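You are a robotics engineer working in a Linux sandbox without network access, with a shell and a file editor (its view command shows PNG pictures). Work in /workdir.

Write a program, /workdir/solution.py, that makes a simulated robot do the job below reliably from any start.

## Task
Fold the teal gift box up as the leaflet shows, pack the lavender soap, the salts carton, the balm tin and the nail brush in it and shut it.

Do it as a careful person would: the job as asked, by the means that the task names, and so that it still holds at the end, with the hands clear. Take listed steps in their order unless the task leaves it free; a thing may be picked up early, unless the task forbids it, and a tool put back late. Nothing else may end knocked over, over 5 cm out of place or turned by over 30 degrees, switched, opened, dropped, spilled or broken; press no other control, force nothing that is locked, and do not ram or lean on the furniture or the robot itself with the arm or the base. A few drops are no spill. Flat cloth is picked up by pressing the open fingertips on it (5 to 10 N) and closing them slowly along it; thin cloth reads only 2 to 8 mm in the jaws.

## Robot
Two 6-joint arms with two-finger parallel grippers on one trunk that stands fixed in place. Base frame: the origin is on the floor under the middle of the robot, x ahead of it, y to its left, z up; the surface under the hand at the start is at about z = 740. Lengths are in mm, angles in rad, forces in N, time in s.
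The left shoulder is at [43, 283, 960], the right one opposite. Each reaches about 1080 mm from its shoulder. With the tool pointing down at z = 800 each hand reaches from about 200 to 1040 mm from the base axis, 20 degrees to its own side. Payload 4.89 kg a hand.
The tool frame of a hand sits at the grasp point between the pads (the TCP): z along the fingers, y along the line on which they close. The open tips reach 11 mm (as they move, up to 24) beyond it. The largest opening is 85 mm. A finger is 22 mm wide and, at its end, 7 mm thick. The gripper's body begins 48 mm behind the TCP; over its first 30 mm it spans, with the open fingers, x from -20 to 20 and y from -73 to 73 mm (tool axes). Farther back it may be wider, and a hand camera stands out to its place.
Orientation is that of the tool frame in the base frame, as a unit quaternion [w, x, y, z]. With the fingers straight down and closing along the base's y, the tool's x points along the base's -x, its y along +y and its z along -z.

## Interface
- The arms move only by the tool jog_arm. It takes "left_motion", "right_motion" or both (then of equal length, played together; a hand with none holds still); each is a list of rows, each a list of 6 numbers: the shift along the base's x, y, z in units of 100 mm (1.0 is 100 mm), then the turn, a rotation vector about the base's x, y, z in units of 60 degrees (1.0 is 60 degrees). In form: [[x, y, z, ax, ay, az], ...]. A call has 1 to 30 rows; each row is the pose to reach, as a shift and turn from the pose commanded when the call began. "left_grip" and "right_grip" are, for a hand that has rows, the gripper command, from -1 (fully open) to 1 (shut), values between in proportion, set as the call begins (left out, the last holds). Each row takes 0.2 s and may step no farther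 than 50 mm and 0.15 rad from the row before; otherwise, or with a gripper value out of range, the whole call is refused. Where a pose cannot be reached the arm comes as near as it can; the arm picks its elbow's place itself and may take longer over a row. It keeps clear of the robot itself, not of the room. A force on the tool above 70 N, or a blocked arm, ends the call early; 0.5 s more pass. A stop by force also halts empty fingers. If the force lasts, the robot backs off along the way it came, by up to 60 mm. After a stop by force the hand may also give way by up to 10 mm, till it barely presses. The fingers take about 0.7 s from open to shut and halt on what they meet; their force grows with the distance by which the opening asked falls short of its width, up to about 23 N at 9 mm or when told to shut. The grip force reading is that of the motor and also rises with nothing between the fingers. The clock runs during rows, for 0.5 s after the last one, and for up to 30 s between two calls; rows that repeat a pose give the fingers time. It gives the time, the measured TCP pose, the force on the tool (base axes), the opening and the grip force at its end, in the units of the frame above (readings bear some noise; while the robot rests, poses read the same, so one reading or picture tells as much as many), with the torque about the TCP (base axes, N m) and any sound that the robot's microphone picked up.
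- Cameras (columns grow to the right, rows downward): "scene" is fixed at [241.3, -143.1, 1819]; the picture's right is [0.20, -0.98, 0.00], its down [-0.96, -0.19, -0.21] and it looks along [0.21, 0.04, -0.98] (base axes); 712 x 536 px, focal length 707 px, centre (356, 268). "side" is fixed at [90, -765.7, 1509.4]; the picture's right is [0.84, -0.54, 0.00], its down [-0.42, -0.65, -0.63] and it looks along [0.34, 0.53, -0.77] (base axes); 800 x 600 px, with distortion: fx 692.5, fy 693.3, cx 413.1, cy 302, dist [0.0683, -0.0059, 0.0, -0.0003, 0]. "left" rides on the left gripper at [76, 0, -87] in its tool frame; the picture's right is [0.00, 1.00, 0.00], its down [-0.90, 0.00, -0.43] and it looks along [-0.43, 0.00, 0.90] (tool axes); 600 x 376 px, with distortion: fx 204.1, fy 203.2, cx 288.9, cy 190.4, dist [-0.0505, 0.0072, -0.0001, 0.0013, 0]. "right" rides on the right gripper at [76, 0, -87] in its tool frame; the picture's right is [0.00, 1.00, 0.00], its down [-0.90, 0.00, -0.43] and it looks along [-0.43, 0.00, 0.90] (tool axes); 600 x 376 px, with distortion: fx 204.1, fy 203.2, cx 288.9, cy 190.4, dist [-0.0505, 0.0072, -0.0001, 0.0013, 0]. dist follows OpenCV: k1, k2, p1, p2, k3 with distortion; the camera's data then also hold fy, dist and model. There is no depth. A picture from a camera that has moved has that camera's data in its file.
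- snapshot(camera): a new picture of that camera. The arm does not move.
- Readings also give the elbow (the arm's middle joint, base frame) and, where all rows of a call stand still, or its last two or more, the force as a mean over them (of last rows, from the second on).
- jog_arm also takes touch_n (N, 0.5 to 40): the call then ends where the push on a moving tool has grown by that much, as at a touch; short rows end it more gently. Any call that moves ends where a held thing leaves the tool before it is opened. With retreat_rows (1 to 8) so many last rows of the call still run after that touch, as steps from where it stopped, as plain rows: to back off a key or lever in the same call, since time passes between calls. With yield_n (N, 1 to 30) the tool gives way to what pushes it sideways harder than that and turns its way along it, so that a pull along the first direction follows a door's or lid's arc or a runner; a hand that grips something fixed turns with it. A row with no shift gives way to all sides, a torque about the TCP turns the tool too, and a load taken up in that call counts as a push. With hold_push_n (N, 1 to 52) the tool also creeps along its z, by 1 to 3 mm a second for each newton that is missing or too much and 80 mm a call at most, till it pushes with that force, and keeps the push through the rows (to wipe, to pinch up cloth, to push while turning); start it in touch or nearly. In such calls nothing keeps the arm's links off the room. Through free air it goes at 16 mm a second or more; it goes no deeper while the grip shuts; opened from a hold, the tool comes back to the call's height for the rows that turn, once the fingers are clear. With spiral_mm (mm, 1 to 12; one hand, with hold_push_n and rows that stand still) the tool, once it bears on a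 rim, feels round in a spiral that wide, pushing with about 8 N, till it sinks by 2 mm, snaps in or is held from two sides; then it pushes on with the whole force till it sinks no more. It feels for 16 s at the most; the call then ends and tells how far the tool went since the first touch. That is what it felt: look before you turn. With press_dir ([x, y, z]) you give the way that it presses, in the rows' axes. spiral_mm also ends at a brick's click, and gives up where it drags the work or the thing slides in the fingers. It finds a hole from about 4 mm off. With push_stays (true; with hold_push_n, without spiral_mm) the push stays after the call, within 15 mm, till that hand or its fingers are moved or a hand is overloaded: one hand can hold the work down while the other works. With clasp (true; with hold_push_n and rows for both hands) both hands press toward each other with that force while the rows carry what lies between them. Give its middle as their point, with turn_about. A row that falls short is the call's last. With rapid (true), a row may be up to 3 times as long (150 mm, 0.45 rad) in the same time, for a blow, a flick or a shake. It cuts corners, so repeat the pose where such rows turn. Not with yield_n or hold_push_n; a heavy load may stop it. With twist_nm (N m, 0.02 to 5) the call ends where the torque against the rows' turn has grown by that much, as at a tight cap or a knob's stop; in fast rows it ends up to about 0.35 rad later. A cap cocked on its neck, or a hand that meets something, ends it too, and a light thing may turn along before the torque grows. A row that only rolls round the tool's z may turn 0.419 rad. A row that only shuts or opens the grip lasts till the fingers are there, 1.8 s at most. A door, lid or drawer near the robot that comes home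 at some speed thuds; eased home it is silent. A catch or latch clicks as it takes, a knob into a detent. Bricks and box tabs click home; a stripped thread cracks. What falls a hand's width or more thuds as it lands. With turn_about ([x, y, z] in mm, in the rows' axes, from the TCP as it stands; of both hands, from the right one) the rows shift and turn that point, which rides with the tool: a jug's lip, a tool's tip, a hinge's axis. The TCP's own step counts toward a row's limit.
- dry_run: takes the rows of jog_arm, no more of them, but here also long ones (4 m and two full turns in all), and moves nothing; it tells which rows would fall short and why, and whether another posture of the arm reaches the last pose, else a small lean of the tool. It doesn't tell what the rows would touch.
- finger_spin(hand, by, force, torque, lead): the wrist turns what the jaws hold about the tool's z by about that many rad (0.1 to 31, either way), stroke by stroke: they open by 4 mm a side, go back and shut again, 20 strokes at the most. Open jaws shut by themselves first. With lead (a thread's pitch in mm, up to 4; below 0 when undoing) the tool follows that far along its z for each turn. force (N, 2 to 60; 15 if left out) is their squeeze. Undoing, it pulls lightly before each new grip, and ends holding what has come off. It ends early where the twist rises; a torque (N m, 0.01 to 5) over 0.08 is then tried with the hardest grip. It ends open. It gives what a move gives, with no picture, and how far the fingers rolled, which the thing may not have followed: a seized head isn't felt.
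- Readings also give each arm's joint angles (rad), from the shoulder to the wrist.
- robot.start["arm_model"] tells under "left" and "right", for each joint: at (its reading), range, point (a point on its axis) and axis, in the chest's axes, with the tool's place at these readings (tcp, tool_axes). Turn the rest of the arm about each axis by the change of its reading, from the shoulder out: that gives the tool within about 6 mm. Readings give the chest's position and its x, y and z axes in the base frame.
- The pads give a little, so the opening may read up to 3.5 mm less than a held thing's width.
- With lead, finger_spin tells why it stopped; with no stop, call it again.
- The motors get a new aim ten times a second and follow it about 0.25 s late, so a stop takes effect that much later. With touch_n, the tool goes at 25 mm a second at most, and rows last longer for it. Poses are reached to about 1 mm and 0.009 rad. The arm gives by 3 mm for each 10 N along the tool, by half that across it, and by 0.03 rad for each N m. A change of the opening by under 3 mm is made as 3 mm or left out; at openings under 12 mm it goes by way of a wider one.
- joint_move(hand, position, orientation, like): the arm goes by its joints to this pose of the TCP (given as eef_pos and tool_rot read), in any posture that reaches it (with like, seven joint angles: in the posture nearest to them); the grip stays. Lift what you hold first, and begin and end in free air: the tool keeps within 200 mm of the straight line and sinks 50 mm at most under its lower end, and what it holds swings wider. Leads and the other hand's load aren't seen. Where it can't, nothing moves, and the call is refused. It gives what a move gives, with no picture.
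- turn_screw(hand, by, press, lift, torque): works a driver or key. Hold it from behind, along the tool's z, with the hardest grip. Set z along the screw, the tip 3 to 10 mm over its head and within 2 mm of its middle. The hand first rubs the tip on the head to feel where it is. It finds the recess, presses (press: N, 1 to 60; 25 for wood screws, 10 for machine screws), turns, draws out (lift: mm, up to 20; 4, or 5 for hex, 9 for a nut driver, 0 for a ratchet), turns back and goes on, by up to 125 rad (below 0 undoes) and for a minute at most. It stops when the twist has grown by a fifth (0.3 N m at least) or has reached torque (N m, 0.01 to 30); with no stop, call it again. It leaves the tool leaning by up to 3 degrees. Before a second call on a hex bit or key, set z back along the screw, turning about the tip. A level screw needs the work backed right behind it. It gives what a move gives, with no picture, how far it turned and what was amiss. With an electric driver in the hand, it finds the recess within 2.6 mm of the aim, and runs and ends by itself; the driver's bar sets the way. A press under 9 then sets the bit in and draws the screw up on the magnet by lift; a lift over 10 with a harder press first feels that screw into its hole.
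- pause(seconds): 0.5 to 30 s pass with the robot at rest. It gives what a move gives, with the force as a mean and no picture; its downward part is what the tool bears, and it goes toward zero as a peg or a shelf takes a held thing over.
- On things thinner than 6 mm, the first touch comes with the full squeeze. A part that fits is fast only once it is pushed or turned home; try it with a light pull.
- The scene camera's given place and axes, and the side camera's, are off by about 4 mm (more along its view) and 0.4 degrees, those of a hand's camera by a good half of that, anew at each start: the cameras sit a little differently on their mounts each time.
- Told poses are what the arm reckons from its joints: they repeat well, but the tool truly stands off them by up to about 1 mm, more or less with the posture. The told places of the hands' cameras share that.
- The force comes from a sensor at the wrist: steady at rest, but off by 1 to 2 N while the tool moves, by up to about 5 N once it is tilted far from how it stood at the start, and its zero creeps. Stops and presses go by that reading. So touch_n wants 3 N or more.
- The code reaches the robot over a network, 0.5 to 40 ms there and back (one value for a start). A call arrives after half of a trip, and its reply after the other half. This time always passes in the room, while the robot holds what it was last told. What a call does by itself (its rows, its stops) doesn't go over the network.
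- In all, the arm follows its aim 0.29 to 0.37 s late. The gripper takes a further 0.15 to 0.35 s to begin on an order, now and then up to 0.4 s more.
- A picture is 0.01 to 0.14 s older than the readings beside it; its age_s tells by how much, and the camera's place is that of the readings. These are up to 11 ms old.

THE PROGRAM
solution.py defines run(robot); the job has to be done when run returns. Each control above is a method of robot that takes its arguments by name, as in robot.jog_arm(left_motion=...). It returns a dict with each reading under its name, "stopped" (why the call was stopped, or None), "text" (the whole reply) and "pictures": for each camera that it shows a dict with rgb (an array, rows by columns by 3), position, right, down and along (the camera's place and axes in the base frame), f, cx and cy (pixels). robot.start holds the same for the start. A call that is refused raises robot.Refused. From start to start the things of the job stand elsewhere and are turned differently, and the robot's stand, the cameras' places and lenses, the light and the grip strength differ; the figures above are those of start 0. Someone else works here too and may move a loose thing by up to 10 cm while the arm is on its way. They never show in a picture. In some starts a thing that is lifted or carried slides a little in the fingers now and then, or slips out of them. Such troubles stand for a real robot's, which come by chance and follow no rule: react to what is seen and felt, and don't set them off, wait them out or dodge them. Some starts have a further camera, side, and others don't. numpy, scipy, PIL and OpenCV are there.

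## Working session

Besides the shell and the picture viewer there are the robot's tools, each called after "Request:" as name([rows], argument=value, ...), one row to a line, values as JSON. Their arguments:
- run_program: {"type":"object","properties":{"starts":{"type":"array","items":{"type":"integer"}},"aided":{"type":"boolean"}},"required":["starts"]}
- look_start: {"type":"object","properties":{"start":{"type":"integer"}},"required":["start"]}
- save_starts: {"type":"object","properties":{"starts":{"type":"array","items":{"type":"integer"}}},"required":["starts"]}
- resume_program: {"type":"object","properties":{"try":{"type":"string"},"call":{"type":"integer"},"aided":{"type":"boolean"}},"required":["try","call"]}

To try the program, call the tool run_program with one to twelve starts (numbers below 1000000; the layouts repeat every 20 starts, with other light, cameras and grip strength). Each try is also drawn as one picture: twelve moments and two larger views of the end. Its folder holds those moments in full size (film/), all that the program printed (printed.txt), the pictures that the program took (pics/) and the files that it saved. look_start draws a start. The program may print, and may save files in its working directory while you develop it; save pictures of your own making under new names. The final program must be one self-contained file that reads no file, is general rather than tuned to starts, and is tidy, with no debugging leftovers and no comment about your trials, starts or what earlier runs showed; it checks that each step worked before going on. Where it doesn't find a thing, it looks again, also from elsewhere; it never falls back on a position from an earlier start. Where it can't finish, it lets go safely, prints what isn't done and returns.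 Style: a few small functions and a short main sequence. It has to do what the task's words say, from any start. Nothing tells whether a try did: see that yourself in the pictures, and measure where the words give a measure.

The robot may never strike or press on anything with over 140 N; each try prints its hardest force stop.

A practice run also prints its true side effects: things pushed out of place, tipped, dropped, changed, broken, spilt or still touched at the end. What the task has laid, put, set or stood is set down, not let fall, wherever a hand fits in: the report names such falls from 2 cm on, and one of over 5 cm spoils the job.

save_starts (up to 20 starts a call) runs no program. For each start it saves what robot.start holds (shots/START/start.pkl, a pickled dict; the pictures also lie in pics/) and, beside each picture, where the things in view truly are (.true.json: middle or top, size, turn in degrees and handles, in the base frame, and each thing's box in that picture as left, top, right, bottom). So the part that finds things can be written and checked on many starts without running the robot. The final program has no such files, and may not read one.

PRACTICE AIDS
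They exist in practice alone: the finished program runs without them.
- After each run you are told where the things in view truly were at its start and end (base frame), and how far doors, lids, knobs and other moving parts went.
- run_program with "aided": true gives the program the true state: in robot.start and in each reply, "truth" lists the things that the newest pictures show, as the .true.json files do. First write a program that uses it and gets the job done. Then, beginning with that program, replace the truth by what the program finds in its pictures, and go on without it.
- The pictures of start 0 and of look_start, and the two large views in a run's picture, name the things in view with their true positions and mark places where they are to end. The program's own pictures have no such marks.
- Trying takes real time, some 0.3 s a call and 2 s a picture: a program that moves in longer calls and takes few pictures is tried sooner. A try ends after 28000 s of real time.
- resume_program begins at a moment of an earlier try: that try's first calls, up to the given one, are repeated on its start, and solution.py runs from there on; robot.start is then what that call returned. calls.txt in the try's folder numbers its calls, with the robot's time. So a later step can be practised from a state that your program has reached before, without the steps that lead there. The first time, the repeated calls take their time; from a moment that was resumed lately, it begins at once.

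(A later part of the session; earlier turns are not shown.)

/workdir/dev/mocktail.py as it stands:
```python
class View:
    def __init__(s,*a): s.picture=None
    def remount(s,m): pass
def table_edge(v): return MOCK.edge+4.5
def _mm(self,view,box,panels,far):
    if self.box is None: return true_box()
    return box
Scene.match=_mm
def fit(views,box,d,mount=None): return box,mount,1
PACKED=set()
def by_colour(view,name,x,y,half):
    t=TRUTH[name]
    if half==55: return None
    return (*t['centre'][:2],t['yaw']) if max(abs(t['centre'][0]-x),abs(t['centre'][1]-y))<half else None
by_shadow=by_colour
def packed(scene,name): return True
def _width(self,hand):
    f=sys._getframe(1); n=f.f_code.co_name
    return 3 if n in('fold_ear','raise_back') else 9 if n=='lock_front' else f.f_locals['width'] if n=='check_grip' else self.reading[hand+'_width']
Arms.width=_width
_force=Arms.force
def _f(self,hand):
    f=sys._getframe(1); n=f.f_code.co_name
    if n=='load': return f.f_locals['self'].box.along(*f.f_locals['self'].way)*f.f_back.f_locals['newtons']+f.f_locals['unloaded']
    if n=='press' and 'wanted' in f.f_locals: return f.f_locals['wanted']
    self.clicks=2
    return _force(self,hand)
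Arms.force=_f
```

```bash
cd /workdir && cat src/a_base.py src/b_model.py src/c_see.py
```

```text
"""Folds the teal gift box, packs the four things in it and shuts it.

Lengths are in mm, angles in degrees, forces in N. The box's own frame lies on the table under the middle of
its bottom: +x points away from the robot ("far"), +y to the front wall, -y to the lid.
"""
import re
from contextlib import suppress

import cv2
import numpy as np
from scipy.ndimage import map_coordinates
from scipy.optimize import least_squares
from scipy.spatial.transform import Rotation

TABLE = 740.0
HANDS = ("left", "right")


class Trouble(Exception):
    """A step did not work."""


def sin(degrees):
    return np.sin(np.radians(degrees))


def cos(degrees):
    return np.cos(np.radians(degrees))


def turn(x, y, z):
    return Rotation.from_rotvec(np.radians([x, y, z]))


# ---------------------------------------------------------------- the box

def blank():
    """The panels as they lie flat. Name: (parent, a point on the crease, the way out from it, the outline)."""
    def whole(*half):
        return [*half, *[(-x, y) for x, y in half[::-1]]]

    panels = {
        "bottom": (None, (0, 0), (0, 1), whole((81.5, -81.5), (81.5, 81.5))),
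        "front wall": ("bottom", (0, 81.5), (0, 1), whole((82, 81.5), (82, 132.8))),
        "wall top": ("front wall", (0, 132.8), (0, 1), whole((80, 132.8), (80, 139.4))),
        "inner wall": ("wall top", (0, 139.4), (0, 1), whole((79, 139.4), (76, 189), (60, 189), (58, 192), (32, 192), (30, 189))),
        "back wall": ("bottom", (0, -81.5), (0, -1), whole((82, -81.5), (82, -132.7))),
        "lid": ("back wall", (0, -132.7), (0, -1), whole((77, -132.7), (77, -285.5))),
        "lid flap": ("lid", (0, -285.5), (0, -1), whole((72, -285.5), (60, -328))),
    }
    side = [(81.5, -78.3), (132.6, -78.3), (132.6, 78.3), (81.5, 78.3)]
    ear = [(85, 78.3), (131, 78.3), (131, 116), (121, 137), (85, 137)]
    wing = [(77, -138), (87, -141.7), (96, -147.7), (105, -157.7), (113, -170), (119.5, -183), (119.5, -262), (77, -278.5)]
    for where, sx in (("far", 1), ("near", -1)):
        panels[where + " side"] = ("bottom", (81.5 * sx, 0), (sx, 0), np.multiply(side, (sx, 1)))
        panels[where + " wing"] = ("lid", (77 * sx, 0), (sx, 0), np.multiply(wing, (sx, 1)))
        for end, sy in (("front", 1), ("back", -1)):
            panels[f"{where} {end} ear"] = (where + " side", (0, 78.3 * sy), (0, sy), np.multiply(ear, (sx, sy)))
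    return panels


PANELS = blank()

THINGS = {  # length, width and height; its place in the box: x, y and heading
    "lavender soap": ((72, 44, 21), (29, 16, 90)),
    "salts carton": ((70, 40, 20), (-31, 22, 180)),
    "balm tin": ((41, 41, 19), (30, -45, 90)),
    "nail brush": ((70, 30, 21), (-29, -35, 180)),
}


class Box:
    """Where the box lies on the table, and how far each panel is turned up."""

    def __init__(self, x, y, yaw, angles):
        self.x, self.y, self.yaw, self.angles = x, y, yaw, angles

    def but(self, changes):
        """A copy with other values for some of x, y, yaw and the angles."""
        angles = {name: changes.get(name, angle) for name, angle in self.angles.items()}
        return Box(*(changes.get(name, self[name]) for name in ("x", "y", "yaw")), angles)

    def __getitem__(self, name):
        return self.angles[name] if name in self.angles else getattr(self, name)

    def along(self, x, y, z=0):
        """A vector of the box's frame in the base's axes."""
        return turn(0, 0, self.yaw).apply([x, y, z])

    def inward(self, x, y):
        """A place on the table in the box's frame."""
        return turn(0, 0, -self.yaw).apply([x - self.x, y - self.y, 0])[:2]

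    def pose(self, x, y, z, side, lean_x=0, lean_y=0, opening=0):
        """A hand's pose (see tcp_of), given in the box's frame."""
        return np.array([*(self.along(x, y, z) + [self.x, self.y, TABLE]), side + self.yaw,
                         *self.along(lean_x, lean_y)[:2], opening])

    def faces(self, eye):
        """The corners of each panel's face that is turned to the eye, in the base frame."""
        placed = {None: (turn(0, 0, self.yaw).as_matrix(), np.array([self.x, self.y, TABLE + 1.5]))}
        for name, (parent, crease, way, outline) in PANELS.items():
            (rot, at), crease = placed[parent], np.array([*crease, 0])
            turned = rot @ turn(*np.multiply((way[1], -way[0], 0), self.angles[name])).as_matrix()
            rot, at = placed[name] = turned, at + (rot - turned) @ crease
            yield outline @ rot.T[:2] + at + rot[:, 2] * 1.5 * np.sign(rot[:, 2] @ (eye - at))


# ---------------------------------------------------------------- seeing

def balanced(rgb):
    """Takes out the camera's brightness and colour cast, by way of the table's wood."""
    hue, saturation, value = cv2.split(cv2.cvtColor(rgb, cv2.COLOR_RGB2HSV))
    wood = (abs(hue - 35) < 22) & (abs(saturation - 0.36) < 0.24) & (value > 0.5 * np.percentile(value, 95))
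    return rgb * np.float32([180, 150, 112] / np.median(rgb[wood], 0)) if wood.any() else rgb


def filled(mask):
    return cv2.morphologyEx(mask.astype("u1"), cv2.MORPH_CLOSE, np.ones((5, 5), "u1"))


class View:
    """A picture of a hand's camera. `mount` corrects the camera's place: a shift and a turn in its own axes."""

    def __init__(self, picture, mount=np.zeros(6)):
        self.picture, self.rgb = picture, balanced(picture["rgb"].astype("f4"))
        self.remount(mount)
        r, g, b = cv2.split(cv2.GaussianBlur(self.rgb, (0, 0), 0.7))
        cyan = np.minimum((g + b) / 2, 1.1 * np.minimum(g, b))
        self.teal = filled(cyan - r > 5 + 0.1 * cyan)
        u, v = np.meshgrid(np.arange(r.shape[1]) - picture["cx"], np.arange(r.shape[0]) - picture["cy"])
        u, v = np.abs(u / picture["f"]), v / picture["fy"]
        self.clear = (u > 0.2) & (v < 0.16 + 0.5 * u) | (v < 0.03)  # not hidden by the shut fingers
        inside, outside = (cv2.distanceTransform(m, cv2.DIST_L2, 0) for m in (self.teal, 1 - self.teal))
        self.off_teal = cv2.GaussianBlur(outside - inside + self.teal - 0.5, (0, 0), 1.0)

    def remount(self, mount):
        axes = np.array([self.picture[name] for name in ("right", "down", "along")])
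        self.eye = self.picture["position"] + mount[:3] @ axes
        self.axes = turn(*mount[3:]).as_matrix() @ axes

    def pixels(self, points):
        """Columns and rows of points of the base frame."""
        p = self.picture
        x, y, depth = np.moveaxis((points - self.eye) @ self.axes.T, -1, 0)
        x, y = x / np.maximum(depth, 20), y / np.maximum(depth, 20)
        k1, k2, p1, p2, _ = p["dist"]
        r2 = np.minimum(x * x + y * y, 4)
        bent = 1 + k1 * r2 + k2 * r2 ** 2 + 2 * (p1 * y + p2 * x)
        return np.stack([(x * bent + p2 * r2) * p["f"] + p["cx"], (y * bent + p1 * r2) * p["fy"] + p["cy"]], -1)

    def plan(self, x, y, z, half, grain):
        """The picture laid flat at this height round (x, y), `grain` mm a pixel; black where it shows nothing."""
        steps = np.arange(-half, half + 1, grain)
        xs, ys = np.meshgrid(x + steps, y + steps)
        at = self.pixels(np.dstack([xs, ys, np.full(xs.shape, TABLE + z)])).astype("f4")
        return cv2.remap(self.rgb * self.clear[..., None], at, None, cv2.INTER_LINEAR), xs, ys

    def outlines(self, box):
        """Pixels along the rim of each panel."""
        share = np.linspace(0.1, 0.9, 5)[:, None]
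        for corners in box.faces(self.eye):
            rim = corners[:, None] + share * (np.roll(corners, -1, 0) - corners)[:, None]
            yield self.pixels(np.concatenate([corners[:, None], rim], 1).reshape(-1, 3))

    def drawn(self, box):
        mask = np.zeros_like(self.teal)
        for outline in self.outlines(box):
            cv2.fillPoly(mask, [np.int32(outline * 16)], 1, shift=4)
        return filled(mask)

    def overlap(self, box):
        """The teal pixels that the box covers, less the others that it covers."""
        covered = self.teal[(self.drawn(box) > 0) & self.clear]
        return 2 * int(covered.sum()) - len(covered)

    def rim(self, box):
        """Which of the outlines' points lie in clear view, on the edge of the box's picture."""
        at = np.concatenate(list(self.outlines(box))).T[::-1]
        depth = cv2.distanceTransform(self.drawn(box), cv2.DIST_L2, 0)
        clear = cv2.erode(self.clear.astype("u1"), np.ones((9, 9), "u1"), borderValue=0)
        return (map_coordinates(depth, at, order=1) < 1.7) & (map_coordinates(clear, at, order=0) > 0)

    def misses(self, box, rim):
        """By how many pixels those points miss the edge of the teal."""
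        at = np.concatenate(list(self.outlines(box)))[rim].T[::-1]
        return map_coordinates(self.off_teal, at, order=1, mode="nearest")


def scan(view, box, ranges):
    """Tries each of the named values over its range, in turn, and keeps what covers the teal best."""
    for name, steps in ranges:
        step = max(steps, key=lambda step: view.overlap(box.but({name: box[name] + step})) - abs(step))
        box = box.but({name: box[name] + step})
    return box


def fit(views, box, doubts, mount=None):
    """Lays the box's outline on the teal's edge. `doubts` tells how far each value may be off.
    Given a mount, fits that as well. Returns the box, the mount and the share of the outline that fits."""
    spread = np.r_[list(doubts.values()), [] if mount is None else [3, 3, 3, 0.3, 0.3, 0.3]]

    def tried(steps):
        steps = steps * spread
        for view in views if mount is not None else ():
            view.remount(mount + steps[-6:])
        return box.but({name: box[name] + step for name, step in zip(doubts, steps)})

    def misses(steps):
        now = tried(steps)
        return np.concatenate([view.misses(now, rim) for view, rim in zip(views, rims)])

    def costs(steps, soft):
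        return np.r_[soft * np.arctan(misses(steps) / soft), 1.5 * steps]

    steps = np.zeros(len(spread))
    for soft in (6, 2.5, 1.2):
        rims = [view.rim(tried(steps)) for view in views]
        steps = least_squares(costs, steps, args=(soft,), max_nfev=15, xtol=1e-3).x
    good = np.abs(misses(steps)) < 2
    return tried(steps), None if mount is None else mount + (steps * spread)[-6:], good.sum() / max(len(good), 60)
```

```bash
cd /workdir && cat src/d_things.py src/e_move.py src/f_look.py
```

```text
def colours(rgb):
    """Where a balanced picture has the colour of each thing. The brush has the table's."""
    hue, saturation, value = cv2.split(cv2.cvtColor(rgb, cv2.COLOR_RGB2HSV))
    return {"lavender soap": (abs(hue - 288) < 43) & (saturation > 0.1) & (value > 40),
            "salts carton": (hue < 35) & (saturation > 0.51) & (saturation * value > 75),
            "balm tin": ((hue > 328) | (hue < 14)) & (abs(saturation - 0.34) < 0.22) & (value > 90),
            "nail brush": (abs(hue - 33) < 11) & (abs(saturation - 0.42) < 0.24) & (saturation * value > 24)}


def by_colour(view, name, x, y, half):
    """The middle and heading of a patch of the thing's colour and size near (x, y), or None."""
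    length, width, height = THINGS[name][0]
    rgb, xs, ys = view.plan(x, y, 0.8 * height + 1, half + 45, 1)
    mask = cv2.morphologyEx(colours(rgb)[name].astype("u1"), cv2.MORPH_OPEN, np.ones((3, 3), "u1"))
    contours, tree = cv2.findContours(mask if name == "nail brush" else filled(mask), cv2.RETR_CCOMP, cv2.CHAIN_APPROX_NONE)
    found = []
    for i, contour in enumerate(contours):
        (u, v), sides, heading = cv2.minAreaRect(contour)
        miss = max(abs(max(sides) - length), abs(min(sides) - width))
        if tree[0, i, 3] < 0 and miss < 9 and cv2.contourArea(cv2.convexHull(contour)) > 0.72 * sides[0] * sides[1]:
            found.append((miss, xs[0, 0] + u, ys[0, 0] + v, heading + 90 * (sides[0] < sides[1])))
    return min(found)[1:] if found else None


def by_shadow(view, name, x, y, half):
    """The middle and heading of a wooden thing near (x, y), told from the table by the shadow round its rim."""
    length, width, height = THINGS[name][0]
    rgb, xs, ys = view.plan(x, y, height, half + 45, 1)
    wood = cv2.erode(np.float32(colours(rgb)[name]), np.ones((7, 7)))
    red, _, blue = cv2.split(cv2.GaussianBlur(np.log(rgb + 8), (0, 0), 1.3))
    slopes = [np.gradient(shade) for shade in (red / 0.03, (red - blue) / 0.025)]
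    across, down = np.mgrid[-45:46, -45:46][::-1]

    def side(heading, off, size):
        """How much of a rim that faces this way falls off in light or in colour."""
        c, s = cos(heading), sin(heading)
        fall = np.tanh(sum(np.maximum(-c * dx - s * dy, 0) for dy, dx in slopes) ** 2) * wood
        line = np.exp(-(across * c + down * s - off) ** 2 / 3) * (abs(down * c - across * s) < 0.45 * size)
        return cv2.filter2D(np.float32(fall), -1, np.float32(line / line.sum()))

    best = (0,)
    for heading in range(0, 180, 3):
        sides = [side(heading + 90 * i, (length, width)[i % 2] / 2, (width, length)[i % 2]) for i in range(4)]
        score = np.prod(np.add(sides, 0.15), 0) ** 0.25 * (np.maximum(abs(xs - x), abs(ys - y)) < half) - 0.15
        at = score.argmax()
        best = max(best, (score.flat[at], xs.flat[at], ys.flat[at], heading))
    return best[1:] if best[0] > 0.38 else None


def table_edge(view):
    """The x of the table's near edge."""
    rgb, xs, _ = view.plan(*view.eye[:2], 0, 200, 1)
    wood = colours(rgb)["nail brush"] & (rgb[..., 0] > 95)
    share = wood.sum(0) / ((rgb.any(2) & ~(rgb[..., 0] < 0.8 * rgb[..., 1])).sum(0) + 20)
    return xs[0, np.argmax(share > 0.4)]


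# ---------------------------------------------------------------- moving

def reach(opening):
    """How far the fingertips stand beyond the TCP at this opening."""
    return np.sqrt(57.15 ** 2 - (opening / 2 - 4.9) ** 2) - 32.3


def tcp_of(pose):
    """A pose is the fingertips' x, y and z, the side that the camera is on, the lean to +x and +y, the opening."""
    x, y, z, side, lean_x, lean_y, opening = pose
    rot = turn(-lean_y, lean_x, 0) * turn(0, 0, side - 180) * turn(0, 180, 0)
    return np.array([x, y, z]) - rot.apply([0, 0, reach(opening)]), rot


class Arms:
    """Moves the hands through lists of poses and keeps the last readings."""

    def __init__(self, robot):
        self.robot, self.reading = robot, robot.start
        self.aim, self.pose = {}, {}
        self.clicks, self.carrying, self.busy = 0, False, "left"
        for hand in HANDS:
            self.resync(hand, 180, self.width(hand))

    def width(self, hand):
        return self.reading[hand + "_width"]

    def force(self, hand):
        return np.array(self.reading[hand + "_wrist_force"], float)

    def height(self, hand):
        return self.pose[hand][2] - TABLE

    def resync(self, hand, side, opening):
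        """Takes the measured pose as the commanded one."""
        at, rot = np.array(self.reading[hand + "_eef_pos"]), Rotation.from_quat(np.roll(self.reading[hand + "_tool_rot"], -1))
        up = -rot.apply([0, 0, 1])
        lean = np.degrees(up[:2] / np.sinc(np.arccos(min(up[2], 1)) / np.pi))
        camera = (turn(-lean[1], lean[0], 0).inv() * rot).apply([1, 0, 0])
        side += (np.degrees(np.arctan2(camera[1], camera[0])) - side + 180) % 360 - 180
        self.aim[hand], self.pose[hand] = (at, rot), np.array([*(at - up * reach(opening)), side, *lean, opening])

    def rows(self, paths, step):
        """Cuts the paths of one or both hands into the same number of rows."""
        rows = {hand: [self.pose[hand]] for hand in paths}
        for i in range(max(map(len, paths.values()))):
            legs = {hand: (rows[hand][-1], path[min(i, len(path) - 1)]) for hand, path in paths.items()}
            count = max(max(np.linalg.norm((b - a)[:3]) / step, np.linalg.norm((b - a)[3:6]) / 7.8, 1)
                        + (np.linalg.norm((b - a)[:3]) > 25) * abs(b - a)[6] / 100 for a, b in legs.values())
            for hand, (a, b) in legs.items():
                rows[hand] += list(np.linspace(a, b, int(np.ceil(count)) + 1)[1:])
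        return {hand: poses[1:] for hand, poses in rows.items()}

    def jog(self, rows, opening, touch):
        """One call of jog_arm. Returns why it ended early, if it did."""
        call = {"touch_n": touch} if touch else {}
        for hand, poses in rows.items():
            at, rot = self.aim[hand]
            tcps = [tcp_of(pose) for pose in poses]
            call[hand + "_motion"] = [[*((p - at) / 100), *((r * rot.inv()).as_rotvec() * 3 / np.pi)] for p, r in tcps]
            call[hand + "_grip"] = max(-1.0, 1 - 2 * opening[hand] / 85)
        self.take(self.robot.jog_arm(**call))
        for hand, poses in rows.items():
            self.aim[hand], self.pose[hand], self.busy = tcp_of(poses[-1]), poses[-1], hand
        return self.reading["stopped"] or ("out of reach" if "out of reach" in self.reading["text"] else None)

    def go(self, step=40, touch=None, jolts=3, **paths):
        """Moves along the given poses, `step` mm a row. Returns True if a touch of `touch` N ended the move."""
        rows = self.rows({hand: np.atleast_2d(path) for hand, path in paths.items()}, step)
        opening = {hand: poses[-1][6] for hand, poses in rows.items()}
        for first in range(0, min(map(len, rows.values())), 30):
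            stop = self.jog({hand: poses[first:first + 30] for hand, poses in rows.items()}, opening, touch)
            if not stop:
                continue
            meant = dict(self.pose)
            for hand in HANDS:
                self.resync(hand, meant[hand][3], meant[hand][6])
            touched = "as much as was asked" in stop
            # Card that snaps down jolts the hand that holds it, and card that springs free counts as a lost thing.
            jolt = re.search(r"limit at 7[0-5] N", stop) or "left the tool" in stop and not self.carrying
            if not (touched or jolt and jolts):
                raise Trouble(stop)
            for hand in HANDS:
                if hand not in rows and np.linalg.norm((meant[hand] - self.pose[hand])[:3]) > 2:
                    self.go(3.5, None, jolts - 1, **{hand: meant[hand]})
            row = re.search(r"row (\d+)", stop)
            done = first + (int(row.group(1)) - 1 if row else 0)
            return touched or self.go(step, touch, jolts - 1, **{hand: poses[min(done, len(poses) - 1):] for hand, poses in rows.items()})
        return False

    def take(self, reading):
        self.reading = reading
        self.clicks += sum(line.count("click") for line in reading["text"].split("\n") if line.startswith("heard"))

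    def wait(self, seconds):
        self.take(self.robot.pause(seconds=seconds))

    def shifted(self, hand, shift, opening=0):
        """The hand's commanded pose, shifted along the base's axes and opened further."""
        return self.pose[hand] + np.r_[shift, 0, 0, 0, opening]

    def raised(self, hand, height):
        """The hand's commanded pose, at least this high over the table."""
        return self.shifted(hand, [0, 0, max(0, height - self.height(hand))])

    def let_go(self):
        """Sets down what is carried, and takes the hands off the card: the one that holds it down last."""
        if self.carrying:
            self.carrying = False
            self.go(left=self.shifted("left", [0, 0, 7 - self.height("left")]), touch=4)
        for hand in sorted(HANDS, key=lambda hand: hand != self.busy):
            if self.width(hand) > self.pose[hand][6] + 1.5:
                self.go(**{hand: [self.shifted(hand, [0, 0, 0], 18)] * 5})
            self.go(15, **{hand: self.raised(hand, 110)})


# ---------------------------------------------------------------- looking

LOOKOUT = 225  # the fingertips' height for a look at the whole box
POSE_DOUBTS = {"x": 30, "y": 30, "yaw": 10}


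def slant(x, y, side):
    """The left hand's lean over (x, y): close to its shoulder the wrist has to stand farther out than the fingers."""
    return -25.0 * (np.hypot(x - 60, y - 420) < 305) * np.array([cos(side), sin(side)])


class Scene:
    """What the left hand's camera has shown: the table's edge, the box, and how the camera sits on its mount."""

    def __init__(self, arms):
        self.arms, self.mount, self.box = arms, np.zeros(6), None
        arms.go(**{hand: arms.raised(hand, 335) for hand in HANDS})  # over the leaflets
        arms.go(left=[380, 30, TABLE + 335, 180, 0, 0, 0], right=[420, -520, TABLE + 335, 270, 0, 0, 0])
        wide = self.snap(380, 30, 260)
        self.edge = table_edge(wide)
        flat = Box(self.edge + 160, -100, 0, dict.fromkeys(PANELS, 0.0))
        box = self.search(flat, (), wide)
        views = [self.over(box, 180), self.over(box, 0)]
        self.box, self.mount, _ = fit(views, box, POSE_DOUBTS, self.mount)
        self.view = views[0]
        for view in (wide, *views):
            view.remount(self.mount)
        self.edge = table_edge(wide)

    def snap(self, x, y, height, side=180):
        """A picture taken with the shut fingers pointing at (x, y)."""
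        lean = slant(x, y, side)
        pose = [*((x, y) + height * sin(lean)), TABLE + height, side, *lean, 0]
        self.arms.go(left=[self.arms.raised("left", height), pose, pose])
        return View(self.arms.robot.snapshot(camera="left")["pictures"]["left"], self.mount)

    def over(self, box, side=180):
        """A picture of the box from above, with the right hand out of the way."""
        x, y = box.x - 41 * cos(side), box.y - 50
        self.arms.go(left=[self.arms.raised("left", LOOKOUT), [x, y + 60, TABLE + LOOKOUT, self.arms.pose["left"][3], 0, 0, 0]],
                     right=[self.arms.raised("right", LOOKOUT), [max(box.x, 420), y - 270, TABLE + LOOKOUT, 270, 0, 0, 0]])
        return self.snap(x, y, LOOKOUT, side)

    def match(self, view, box, panels, far):
        """The box as the picture shows it, up to `far` mm from the given one and with these panels moved; or None."""
        shifts, turns = np.linspace(-far, far, 31), np.linspace(-far, far, 21) / 6
        bends = [(name, np.arange(-60 if "ear" in name else 0, 125, 5) - box[name]) for name in panels]
        box = scan(view, box, [("y", shifts), ("x", shifts), ("yaw", turns)] * (2 if far > 60 else 1) + bends)
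        doubts = {name: 15 if name in panels else 2 for name in PANELS if name in panels or box[name]}
        box, _, share = fit([view], box, {**POSE_DOUBTS, **doubts})
        return box if share > 0.55 else None

    def search(self, box, panels, view):
        """Looks for the box in this picture, then from other places over the table."""
        for y in (None, -130, -280, 30):
            view = view if y is None else self.snap(self.edge + 230, y, 260)
            found = self.match(view, box, panels, 45) or self.match(view, box, panels, 200)
            if found:
                self.view = view
                return found
        raise Trouble("the box was not seen")

    def look(self, expected):
        """Finds the box anew, with these panels thought to be at these angles."""
        box = self.box.but(expected)
        self.box = self.search(box, [name for name in expected if name in PANELS], self.over(box))

    def in_box(self, name):
        """Where the last picture shows this thing in the box, or None."""
        seen = by_colour(self.view, name, self.box.x, self.box.y, 55)
        return seen if seen and np.abs(self.box.inward(*seen[:2])).max() < 80 else None

    def find(self, name):
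        """The middle and heading of a thing on the table: looks from on high, then from right above it."""
        spot = by_shadow if name == "nail brush" else by_colour
        for y in (130, 300, 0, 430):
            for x in (self.edge + 100, self.edge + 210):
                seen = spot(self.snap(x + 76, y, 260), name, x + 30, y, 150)
                seen = seen and spot(self.snap(seen[0] + 30, seen[1], 130), name, *seen[:2], 45)
                if seen:
                    return seen
        raise Trouble(f"the {name} was not seen")
```

```bash
cd /workdir && cat src/g_fold.py src/h_pack.py src/i_main.py dev/tail.py
```

```text
# ---------------------------------------------------------------- folding

def press(arms, box, hand, pose, newtons, towards=(0, 0), **other):
    """Sets a fingertip on the card at this pose and presses. The other hand goes to its given pose on the way."""
    def at(up):
        return pose + [0, 0, up, 0, 0, 0, 0]

    arms.go(**{hand: at(75)}, **other)
    arms.go(**{hand: at(5)})
    wanted = arms.force(hand) + box.along(-towards[0], -towards[1], newtons)
    arms.go(3.5, **{hand: at(-newtons / 3)})
    for _ in range(3):
        missing = wanted - arms.force(hand)
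        if np.abs(missing).max() < max(2.5, newtons / 10):
            return
        arms.go(**{hand: arms.shifted(hand, -np.clip(missing, -15, 15) / [2.8, 2.8, 3.2])})
    if missing[2] > newtons / 2:
        raise Trouble("the finger found nothing to press on")


def hold(arms, box, hand, x, y, newtons, towards=(0, 0), lean_x=0, **other):
    """Holds the flat card down at (x, y), leaning away from the other hand."""
    side, lean_y = (90, 20) if hand == "left" else (270, -20)
    press(arms, box, hand, box.pose(x, y, 6.5, side, lean_x, lean_y), newtons, towards, **other)


def slide(scene, x, y):
    """Slides the open box under a fingertip of each hand until it lies square at (x, y)."""
    arms = scene.arms

    def tips(boxes, z):
        left = 20 if scene.box["front wall"] > 2 else 150
        return {"left": [box.pose(0, left, z, 150, 0, 8) for box in boxes],
                "right": [box.pose(20, -230, z + 1.5, 240, 10, 0) for box in boxes]}

    for _ in range(4):
        box = scene.box
        if abs(box.x - x) < 8 and abs(box.y - y) < 12 and abs(box.yaw) < 5:
            return
        way = [Box(*place, box.angles) for place in np.linspace((box.x, box.y, box.yaw), (x, y, 0), 7)]
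        arms.go(**tips([box], 80))
        arms.go(**tips([box], 13))
        arms.go(5, **tips([box], -1))
        arms.go(12, **tips(way[1:], -1))
        scene.look({"x": x, "y": y, "yaw": 0})
    raise Trouble("the box did not slide into place")


class Flap:
    """The paths of a fingertip round a panel that is to be turned up from the table."""

    def __init__(self, arms, box, name, hand, place, length, side, lean=(0, 0)):
        self.arms, self.box, self.hand = arms, box, hand
        self.place, self.way = np.array(place), np.array(PANELS[name][2])
        self.length, self.side, self.lean = length, side, np.array(lean)
        self.half = 11  # half the fingertip's thickness along the panel

    def at(self, out, z, lean=0, opening=0):
        """The fingertip's inner face `out` from the crease."""
        place = self.place + self.way * (out + self.half + opening / 2)
        return self.box.pose(*place, z, self.side, *(self.lean * lean), opening)

    def edge(self, angle, inset, below, lean=0, opening=0):
        """The fingertip at the free edge of the panel at this angle."""
        radius = self.length - inset
        return self.at(radius * cos(angle) + 1.5 * sin(angle), radius * sin(angle) - below, lean, opening)

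    def face(self, angle):
        """The fingertip on the outer face of the panel at this angle."""
        radius = self.length - 11
        return self.at(radius * cos(angle) + 1.5 * sin(angle), 3.5 + radius * sin(angle) - 1.5 * cos(angle), 1)

    def go(self, poses, step=40):
        self.arms.go(step, **{self.hand: poses})

    def prise(self, newtons, angle, below, bend=0):
        """Pushes on the free edge and lifts it by friction, then lets it drop. Tells whether it came along."""
        def load():
            return (self.arms.force(self.hand) - unloaded) @ self.box.along(*self.way)

        self.go(self.at(self.length + 7, 8))
        unloaded, inset = self.arms.force(self.hand), newtons / 2.4 if below > 0 else 2
        self.go([self.at(self.length + 7, -below), self.edge(0, inset, below)], 5)
        for _ in range(4):
            missing = newtons - load()
            if abs(missing) < 1.8:
                break
            inset += missing / 2.5
            self.go([self.edge(0, inset, below)] * 2, 5)
        angles = np.linspace(0, angle, int(angle * self.length / 160))[1:]
        way = [self.edge(a, inset + bend * a / angle, max(below - 0.5, 0)) for a in angles]
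        self.go(way + way[-1:] * 3)
        came = load() > 1.2
        self.go([self.edge(angle * share, -8, 0) for share in (1, 0.7, 0.4)], 15)
        return came


FLAPS = {  # hand, its place on the crease, the panel's length, camera's side, lean; bend; the holding finger's x, y, lean
    "far side": (("left", (81.5, 35), 51.1, 180, (0, 18)), 165, (0, -25, 0)),
    "near side": (("left", (-81.5, 35), 51.1, 0, (0, 18)), 165, (0, -25, 0)),
    "near wing": (("left", (-77, -195), 42.5, 0, (0, 18)), 165, (35, -240, 8)),
    "lid flap": (("right", (10, -285.5), 42.5, 270, (5, -15)), 153, (0, -190, 0)),  # left a little short, it locks the lid
    "far wing": (("right", (77, -225), 42.5, 180, (0, -18)), 165, (0, -165, 0)),
}


def other(hand):
    return HANDS[1 - HANDS.index(hand)]


def fold_flap(scene, name):
    """Prises a panel off the table and bends it so far over that it springs back to upright."""
    arms, box = scene.arms, scene.box
    spec, bend, (x, y, lean_x) = FLAPS[name]
    flap = Flap(arms, box, name, *spec)
    hold(arms, box, other(flap.hand), x, y, 40, 7 * flap.way, lean_x, **{flap.hand: flap.at(flap.length + 7, 80, 0.5)})
    flap.go(flap.at(flap.length + 7, 80))
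    if box[name] < 15 and not any(flap.prise(newtons, 33, 3) for newtons in (18, 18, 21, 15)):
        raise Trouble("its edge did not lift")
    flap.go(flap.at(flap.length + 6, 1.5), 15)
    flap.go([flap.edge(a, 4, 8) for a in (14, 20, 26, 32, 39, 46)] + [flap.edge(a, 3, 9, (a - 46) / 34) for a in (56, 68, 80)], 10)
    flap.go([flap.face(a) for a in np.linspace(90, bend, 8)], 10)
    arms.wait(5)
    flap.go([flap.face(a) for a in np.linspace(bend, 90, 5)] + [flap.at(25, flap.length - 9, 1), flap.at(25, 80, 1)], 20)


EARS = {  # the hand that turns it; the holding finger's x, y and lean
    "far back ear": ("right", (-30, 60, 0)),
    "far front ear": ("left", (0, -160, 0)),
    "near front ear": ("left", (45, -215, 10)),
    "near back ear": ("left", (45, -215, 10)),
}


def fold_ear(scene, name):
    """Pinches an ear and turns it in about its upright crease."""
    arms, box = scene.arms, scene.box
    hand, (x, y, lean_x) = EARS[name]
    sx, sy = 1 if "far" in name else -1, 1 if "front" in name else -1

    def at(angle, z=36, opening=0):
        return box.pose(sx * (81.5 - 40 * sin(angle)), sy * (78.3 + 40 * cos(angle)), z, 180 - sx * sy * (90 - angle), 0, 0, opening)

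    start = -10 if box[name] < 20 else 50
    hold(arms, box, other(hand), x, y, 24, lean_x=lean_x, **{hand: at(start, 80, 60)})
    arms.go(**{hand: at(start, 36, 60)})
    arms.go(**{hand: [at(start + 10)] * 6})
    arms.go(**{hand: [at(a) for a in np.linspace(start + 10, 154, 22)[1:]]})
    if not 1.5 < arms.width(hand) < 7:
        raise Trouble("it was not in the fingers")
    arms.wait(5)
    arms.go(**{hand: [at(a) for a in np.linspace(154, 90, 10)[1:]]})
    arms.go(**{hand: [at(90, 36, 26)] * 4 + [at(90, 80, 26)]})


def lift_front(scene, name):
    """Lifts the front wall in two goes: the first curls its edge off the table, the second gets under that."""
    arms, box = scene.arms, scene.box
    flap = Flap(arms, box, name, "left", (0, 81.5), 107.5, 90)
    hold(arms, box, "right", 0, -38, 32, (0, 3), left=flap.at(80, 80))
    flap.go([flap.at(80, 12), flap.at(120, 12)], 15)  # nudges aside whatever lies close to the edge
    flap.prise(12, 30, 3, 3.5)
    flap.prise(10, 60, -1, 1.5)


def lock_front(scene, name):
    """Stands the front wall up, wraps the inner wall over the ears and presses its tabs home."""
    arms, box = scene.arms, scene.box
    flap = Flap(arms, box, "front wall", "left", (0, 81.5), 107.5, 180)
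    flap.half = 7

    def astride(y, z, opening):
        return box.pose(0, y, z, 180, 0, 0, opening)

    hold(arms, box, "right", 0, -38, 28, (0, 3), left=flap.at(122, 100, opening=56))
    flap.go(flap.at(115, 26, opening=56), 20)
    if box["front wall"] < 45:
        flap.go([flap.edge(a, 3, 13, opening=56) for a in (24, 29, 35, 42, 50, 58, 66, 74, 82, 90)], 10)
    else:
        flap.go([flap.at(out, z, opening=56) for out, z in ((50, 26), (3, 40), (3, 91))], 10)
    flap.go([flap.at(1.5 * cos(a) - 44 * sin(a), 52.8 + 44 * cos(a) + 1.5 * sin(a), opening=56) for a in range(10, 91, 10)], 6)
    for a, r in ((0, 38), (20, 40), (40, 42), (57, 44)):
        flap.go(astride(102.9 - r * cos(a) - 1.5 * sin(a), 52.8 - r * sin(a) + 1.5 * cos(a), 56), 6)
    flap.go([astride(78.2, 12, 42)] * 4, 4)
    for outward in (0, 2, 4, 4):
        flap.go([astride(78.2 + outward, 10.5, 0)] * 6, 4)
        if arms.width("left") < 12.5:
            break
        flap.go([astride(78.2, 10, 36)] * 4, 4)
    if not 7.5 < arms.width("left") < 12.5:
        raise Trouble("the inner wall did not close on the ears")
    arms.wait(4)
    flap.go([astride(78.2, 12, 24)] * 4 + [astride(78.2, 75, 24)])
    flap.go([astride(77, 75, 0)] * 4 + [astride(77, 60, 0)])
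    for z in (51, 47, 44):
        flap.go(astride(77, z, 0), 2)
        if arms.clicks >= 2:
            break
    flap.go(astride(77, 90, 0))
    if not arms.clicks:
        raise Trouble("its tabs did not click home")


def raise_back(scene, name):
    """Takes the lid by its far wing and stands the back wall up. It springs half way back."""
    arms, box = scene.arms, scene.box

    def at(angle, opening=0, up=20):
        return box.pose(75, -81.5 - 140 * cos(angle) + up * sin(angle), 1.5 + 140 * sin(angle) + up * cos(angle), 90, -5, angle - 48, opening)

    start = box[name]
    hold(arms, box, "left", -35, 25, 25, lean_x=-8, right=box.pose(75, -260, 110 + 2 * start, 180, 0, -30))
    arms.go(right=[at(start, 50, 70), at(start, 50)])
    arms.go(right=[at(start)] * 6)
    if not 1.5 < arms.width("right") < 8:
        raise Trouble("the wing was not in the fingers")
    arms.go(right=[at(a) for a in np.linspace(start, 90, 24)[1:]])
    arms.wait(5)
    arms.go(right=[at(a) for a in np.linspace(90, 60, 8)[1:]])
    arms.go(right=[at(60, 20)] * 5 + [at(60, 20, 65)])
    arms.go(right=arms.raised("right", 240))


# ---------------------------------------------------------------- packing and shutting

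def packed(scene, name):
    """Whether the thing lies in the box, clear of where the lid's wings and flap come down."""
    seen = scene.in_box(name)
    if not seen:
        return False
    length, width, _ = THINGS[name][0]
    c, s = (1, 0) if length == width else np.abs([cos(seen[2] - scene.box.yaw), sin(seen[2] - scene.box.yaw)])
    x, y = scene.box.inward(*seen[:2])
    return abs(x) + (c * length + s * width) / 2 < 74 and y + (s * length + c * width) / 2 < 66


def pack(scene, name):
    """Takes a thing across its width and sets it down at its place in the box."""
    arms, box = scene.arms, scene.box
    (length, width, _), (to_x, to_y, to_side) = THINGS[name]
    inside = scene.in_box(name)
    x, y, heading = inside or scene.find(name)
    side = (to_side if inside else 180) if length == width else (heading - 70) % 180 + 70
    lean = slant(x, y, side)
    play = 10 if inside else 20

    def at(z, opening):
        return [x, y, TABLE + z, side, *lean, opening]

    def to(z, opening):
        return box.pose(to_x, to_y, z, to_side, *(-np.hypot(*lean) * np.array([cos(to_side), sin(to_side)])), opening)

    def check_grip():
        if abs(arms.width("left") - width) > 3:
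            raise Trouble("it was not in the fingers")

    arms.go(left=[at(max(arms.height("left"), 110), width + play), at(45, width + play)], step=25)
    if arms.go(left=at(10 if inside else 7, width + play), touch=6) and arms.height("left") > 13:
        raise Trouble("a finger came down on it")
    arms.go(left=[at(arms.height("left"), width - 6)] * 6)
    check_grip()
    arms.carrying = True
    arms.go(25, left=[at(78, width - 6), to(78, width - 6)])
    check_grip()
    arms.go(15, left=to(48, width - 6))
    arms.go(left=to(9.5, width - 6), touch=4)
    arms.carrying = False
    arms.go(25, left=[to(arms.height("left"), width + 6)] * 5 + [to(110, width + 6)])


def shut(scene, name):
    """Brings the lid over with one finger, tucks its flap in with the other and presses it down."""
    arms, box = scene.arms, scene.box
    opening = 62

    def finger(y, z, lean):
        """The rear finger's inner tip at (y, z)."""
        return box.pose(22, y + opening / 2 * cos(lean), z + 2.8 - opening / 2 * sin(lean), 180, 15, lean, opening)

    def behind(angle):
        """Behind the lid's end, with the back wall at this angle."""
        return finger(-74.7 - 204 * cos(angle) - 1.5 * sin(angle), 204 * sin(angle) - 17.3, -20)

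    def on_lid(angle, out, lean):
        """On the lid, `out` from its crease, with the lid this far down from upright."""
        return finger(-81.5 + out * sin(angle) - 1.5 * cos(angle), 52.7 + out * cos(angle) + 1.5 * sin(angle), lean)

    def sweep(poses):
        if arms.go(right=poses, touch=14):
            raise Trouble("the lid caught on something")

    def tuck(out):
        """Draws the flap in and lowers it. Tells whether it went in behind the front wall."""
        sweep([on_lid(60, out + 25, -4), on_lid(60, out, -4)])
        free = arms.force("right")[2]
        sweep([on_lid(a, out, a - 64) for a in np.linspace(60, 73, 5)[1:]])
        caught = arms.go(right=on_lid(78, out, 14), touch=7)
        return not caught and arms.force("right")[2] - free < 5

    start = min(box["back wall"], 60)
    ready = behind(start) + np.r_[box.along(0, -12), 0, 0, 0, 0]
    press(arms, box, "left", box.pose(-38, 83, 58.5, 180, -24, 28), 16, right=box.pose(25, -260, 240, 180, 15, -20, opening))
    arms.go(right=[ready + [0, 0, 80, 0, 0, 0, 0], ready])
    sweep([behind(a) for a in np.linspace(start, 70, 9)] + [finger(-83 - 181 * cos(a), 1.5 + 181 * sin(a), -20) for a in (75, 80, 85, 90)])
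    sweep([on_lid(a, 128, max(-20, a - 64)) for a in np.linspace(0, 60, 14)[1:]])
    if not any(tuck(out) for out in (87, 80, 73)):
        raise Trouble("the flap did not go in behind the front wall")
    sweep([on_lid(78, 120, 10), on_lid(78, 120, -15)])
    arms.go(right=[on_lid(a, 120, -15) for a in np.linspace(78, 92.5, 8)[1:]], touch=14)
    arms.wait(6)
    arms.go(2, right=arms.shifted("right", [0, 0, 14]))
    arms.go(right=arms.raised("right", 150))


# ---------------------------------------------------------------- the job

def steps(edge):
    """The leaflet's steps: what to do, to what, where the box must lie for it, and the angles that result.
    The places leave table under the fingers, room to the leaflets, and both arms within their reach."""
    inner = edge + 161
    outer = np.clip(440, inner, edge + 204)
    walls, lid = -230, -135
    return [
        (fold_flap, "far side", (inner, walls), {"far side": 89, "far front ear": -30, "far back ear": -30}),
        (fold_flap, "near side", (inner, walls), {"near side": 89, "near front ear": -30, "near back ear": -30}),
        (fold_ear, "far back ear", (inner, walls), {"far back ear": 90}),
        (fold_ear, "far front ear", (inner, walls), {"far front ear": 90}),
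        (fold_ear, "near front ear", (outer, walls), {"near front ear": 90}),
        (fold_ear, "near back ear", (outer, walls), {"near back ear": 90}),
        (lift_front, "front wall", (outer, walls), {"front wall": 22, "wall top": 5, "inner wall": 3}),
        (lock_front, "inner wall", (outer, walls), {"front wall": 90, "wall top": 81, "inner wall": 99}),
        (fold_flap, "near wing", (outer, -85), {"near wing": 92}),
        (fold_flap, "lid flap", (inner, lid), {"lid flap": 85}),
        (fold_flap, "far wing", (inner, lid), {"far wing": 92}),
        (raise_back, "back wall", None, {"back wall": 37}),
        *[(pack, name, None, {}) for name in THINGS],
        (shut, "lid", None, {"back wall": 90, "lid": 90}),
    ]


def worked(scene, action, name, angles):
    """Whether the last picture shows the step done."""
    box = scene.box
    if action is pack:
        return packed(scene, name)
    if action is lift_front:
        return 51 * sin(box[name]) + 56 * sin(box[name] + box["wall top"] + box["inner wall"]) > 30
    first = next(iter(angles))
    return box[first] > angles[first] - 20 and (action is not shut or box["back wall"] + box["lid"] > 172)


def do(scene, action, name, place, angles):
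    """Does a step, looks at the outcome, and does it again if need be."""
    for _ in range(5):
        trouble = None
        try:
            if place:
                slide(scene, *place)
            action(scene, name)
        except Trouble as error:
            trouble = error
            scene.arms.let_go()
        scene.look(angles)
        if worked(scene, action, name, angles) and (action is pack or not trouble):
            return
        print(f"The {name} is not done yet: {trouble or 'the picture does not show it in place'}.")
    raise Trouble(f"the {name} did not work out")


def run(robot):
    arms, todo = Arms(robot), steps(0)
    try:
        scene = Scene(arms)
        todo = steps(scene.edge)
        while todo:
            do(scene, *todo[0])
            todo.pop(0)
        print("The box is folded, packed and shut.")
    except (Trouble, robot.Refused) as error:
        print(f"Stopped: {error}. Not done: {', '.join(step[1] for step in todo)}.")
        with suppress(Trouble, robot.Refused):
            arms.let_go()


# ================= DEBUG TAIL (not part of the final program) =================
import sys, time, pickle
np.set_printoptions(precision=1, suppress=True, linewidth=200)
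LOG = open('log.txt', 'a')
def log(*a):
    LOG.write(' '.join(map(str, a)) + '\n'); LOG.flush()
TRUTH = {}; FRESH = []; SHOWN = {}; DATA = []; G = {}
TN = {n: 'teal gift box ' + n.replace('far ', 'left ').replace('near ', 'right ').replace(' wing', ' lid wing') for n in PANELS}
SH = {n: {'back wall': 'bw', 'front wall': 'fw', 'wall top': 'top', 'inner wall': 'iw', 'lid': 'lid', 'lid flap': 'flap', 'far wing': 'Fwg', 'near wing': 'Nwg'}.get(n) or n[0].upper() + ''.join(w[0] for w in n.split()[1:]) for n in PANELS}
class Spy:
    def __init__(s, robot):
        s._r = robot; s.start = robot.start; s.n = 0; s.Refused = robot.Refused; s.note(robot.start)
    def note(s, rep):
        for t in rep.get('truth') or []: TRUTH[t['name']] = t
        FRESH[:] = [t['name'] for t in rep.get('truth') or []]
        ex = [l[:130] for l in rep.get('text', '').split('\n') if l and not l.startswith(('left_', 'right_', 'left joints', 'right joints', 'chest', 'clock', 'stops so', 'taken'))]
        if ex and s.n: log('   !#%d' % s.n, ex)
        return rep
    def __getattr__(s, name):
        def call(**kw):
            s.n += 1
            return s.note(getattr(s._r, name)(**kw))
        return call
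def true_box():
    t = TRUTH.get('teal gift box')
    return t and Box(*t['centre'][:2], t['yaw'] % 360 - 180, {n: TRUTH.get(TN[n], {}).get('now', 0) for n in PANELS})
_go = Arms.go
def go(self, step=40, touch=None, jolts=3, **paths):
    try: return _go(self, step, touch, jolts, **paths)
    finally:
        f = sys._getframe(1)
        while f.f_code.co_name in ('go', 'sweep'): f = f.f_back
        box = getattr(G.get('scene'), 'box', None)
        if box and f.f_code.co_name not in ('snap', 'over'):
            o = f"  [{f.f_code.co_name}:{f.f_lineno}] #{self.robot.n}"
            for h in HANDS:
                if h in paths or self.height(h) < 62:
                    r = Rotation.from_quat(np.roll(self.reading[h + '_tool_rot'], -1)); p = self.reading[h + '_eef_pos'] + r.apply([0, 0, reach(self.width(h))])
                    F = turn(0, 0, -box.yaw).apply(self.force(h)).round() + 0
                    o += f" {h[0]}:" + ("%.0f,%.0f,%.0f " % (*box.inward(*p[:2]) + .01, p[2] - TABLE) if h in paths else '') + "F%.0f,%.0f,%.0f" % tuple(F)
                    if self.width(h) > .5 and h in paths: o += f" w{self.width(h):.0f}"
            t = true_box()
            if t and 'MOCK' not in globals():
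                d = box.inward(t.x, t.y); a = t.yaw - box.yaw
                if np.abs(d).max() > 2 or abs(a) > 1.2: o += f" box({d[0]:.0f},{d[1]:.0f},{a:.0f})"
                for n in PANELS:
                    if TN[n] in FRESH and abs(t[n] - SHOWN.get(n, 0)) >= 1.5: o += f" {SH[n]}={t[n]:.0f}"; SHOWN[n] = t[n]
            log(o)
Arms.go = go
_init, _match, _snap, _find, _inbox, _fit, _do = Scene.__init__, Scene.match, Scene.snap, Scene.find, Scene.in_box, fit, do
def init(self, arms):
    G['scene'] = self; _init(self, arms); t = true_box()
    log('EDGE', round(self.edge), 'mount', self.mount, 'box', np.array([self.box.x, self.box.y, self.box.yaw]), t and np.array([t.x, t.y, t.yaw]))
def fit(*a):
    r = _fit(*a); G['share'] = r[2]; return r
def match(self, view, box, panels, far):
    t0 = time.time(); b = _match(self, view, box, panels, far); t = true_box()
    DATA.append(dict(kind='match', n=self.arms.robot.n, picture=view.picture, mount=self.mount, box=(box.x, box.y, box.yaw, box.angles), panels=panels, truth=t and (t.x, t.y, t.yaw, t.angles), things={n: TRUTH.get(n) for n in THINGS}))
    o = f"LOOK #{self.arms.robot.n} t={self.arms.reading['clock']} share {G['share']:.2f} far {far}"
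    if b:
        o += " at %.0f,%.0f,%.0f" % (b.x - self.edge, b.y, b.yaw)
        if t: o += " err %.1f,%.1f,%.1f" % (b.x - t.x, b.y - t.y, b.yaw - t.yaw)
        for n in PANELS:
            if n in panels or t and TN[n] in FRESH and abs(b[n] - t[n]) > 6: o += f" {SH[n]}={b[n]:.0f}" + (f"/{t[n]:.0f}" + '?' * (TN[n] not in FRESH) if t else '')
    log(o); return b
def seen(kind, f):
    def wrapped(self, name):
        r = f(self, name); t = TRUTH.get(name)
        log(kind, name, r and np.array([*self.box.inward(*r[:2]), r[2] % 180]), 'err', r and t and np.array([r[0] - t['centre'][0], r[1] - t['centre'][1], (r[2] - t['yaw'] + 90) % 180 - 90]), t and ('true', self.box.inward(*t['centre'][:2]), t['centre'][2] - TABLE, t['tilt']))
        return r
    return wrapped
def do(scene, action, name, *a):
    log('STEP', name, f"#{scene.arms.robot.n}"); _do(scene, action, name, *a)
def print(*a): log('SAY', *a); sys.stdout.write(' '.join(map(str, a)) + '\n')
Scene.__init__, Scene.match, Scene.find, Scene.in_box = init, match, seen('FIND', _find), seen('INBOX', _inbox)
if 'MOCK' in globals(): exec(open('/workdir/dev/mocktail.py').read())
_run = run
def run(robot):
    try: _run(Spy(robot))
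    finally: pickle.dump(DATA, open('data.pkl', 'wb'))
```

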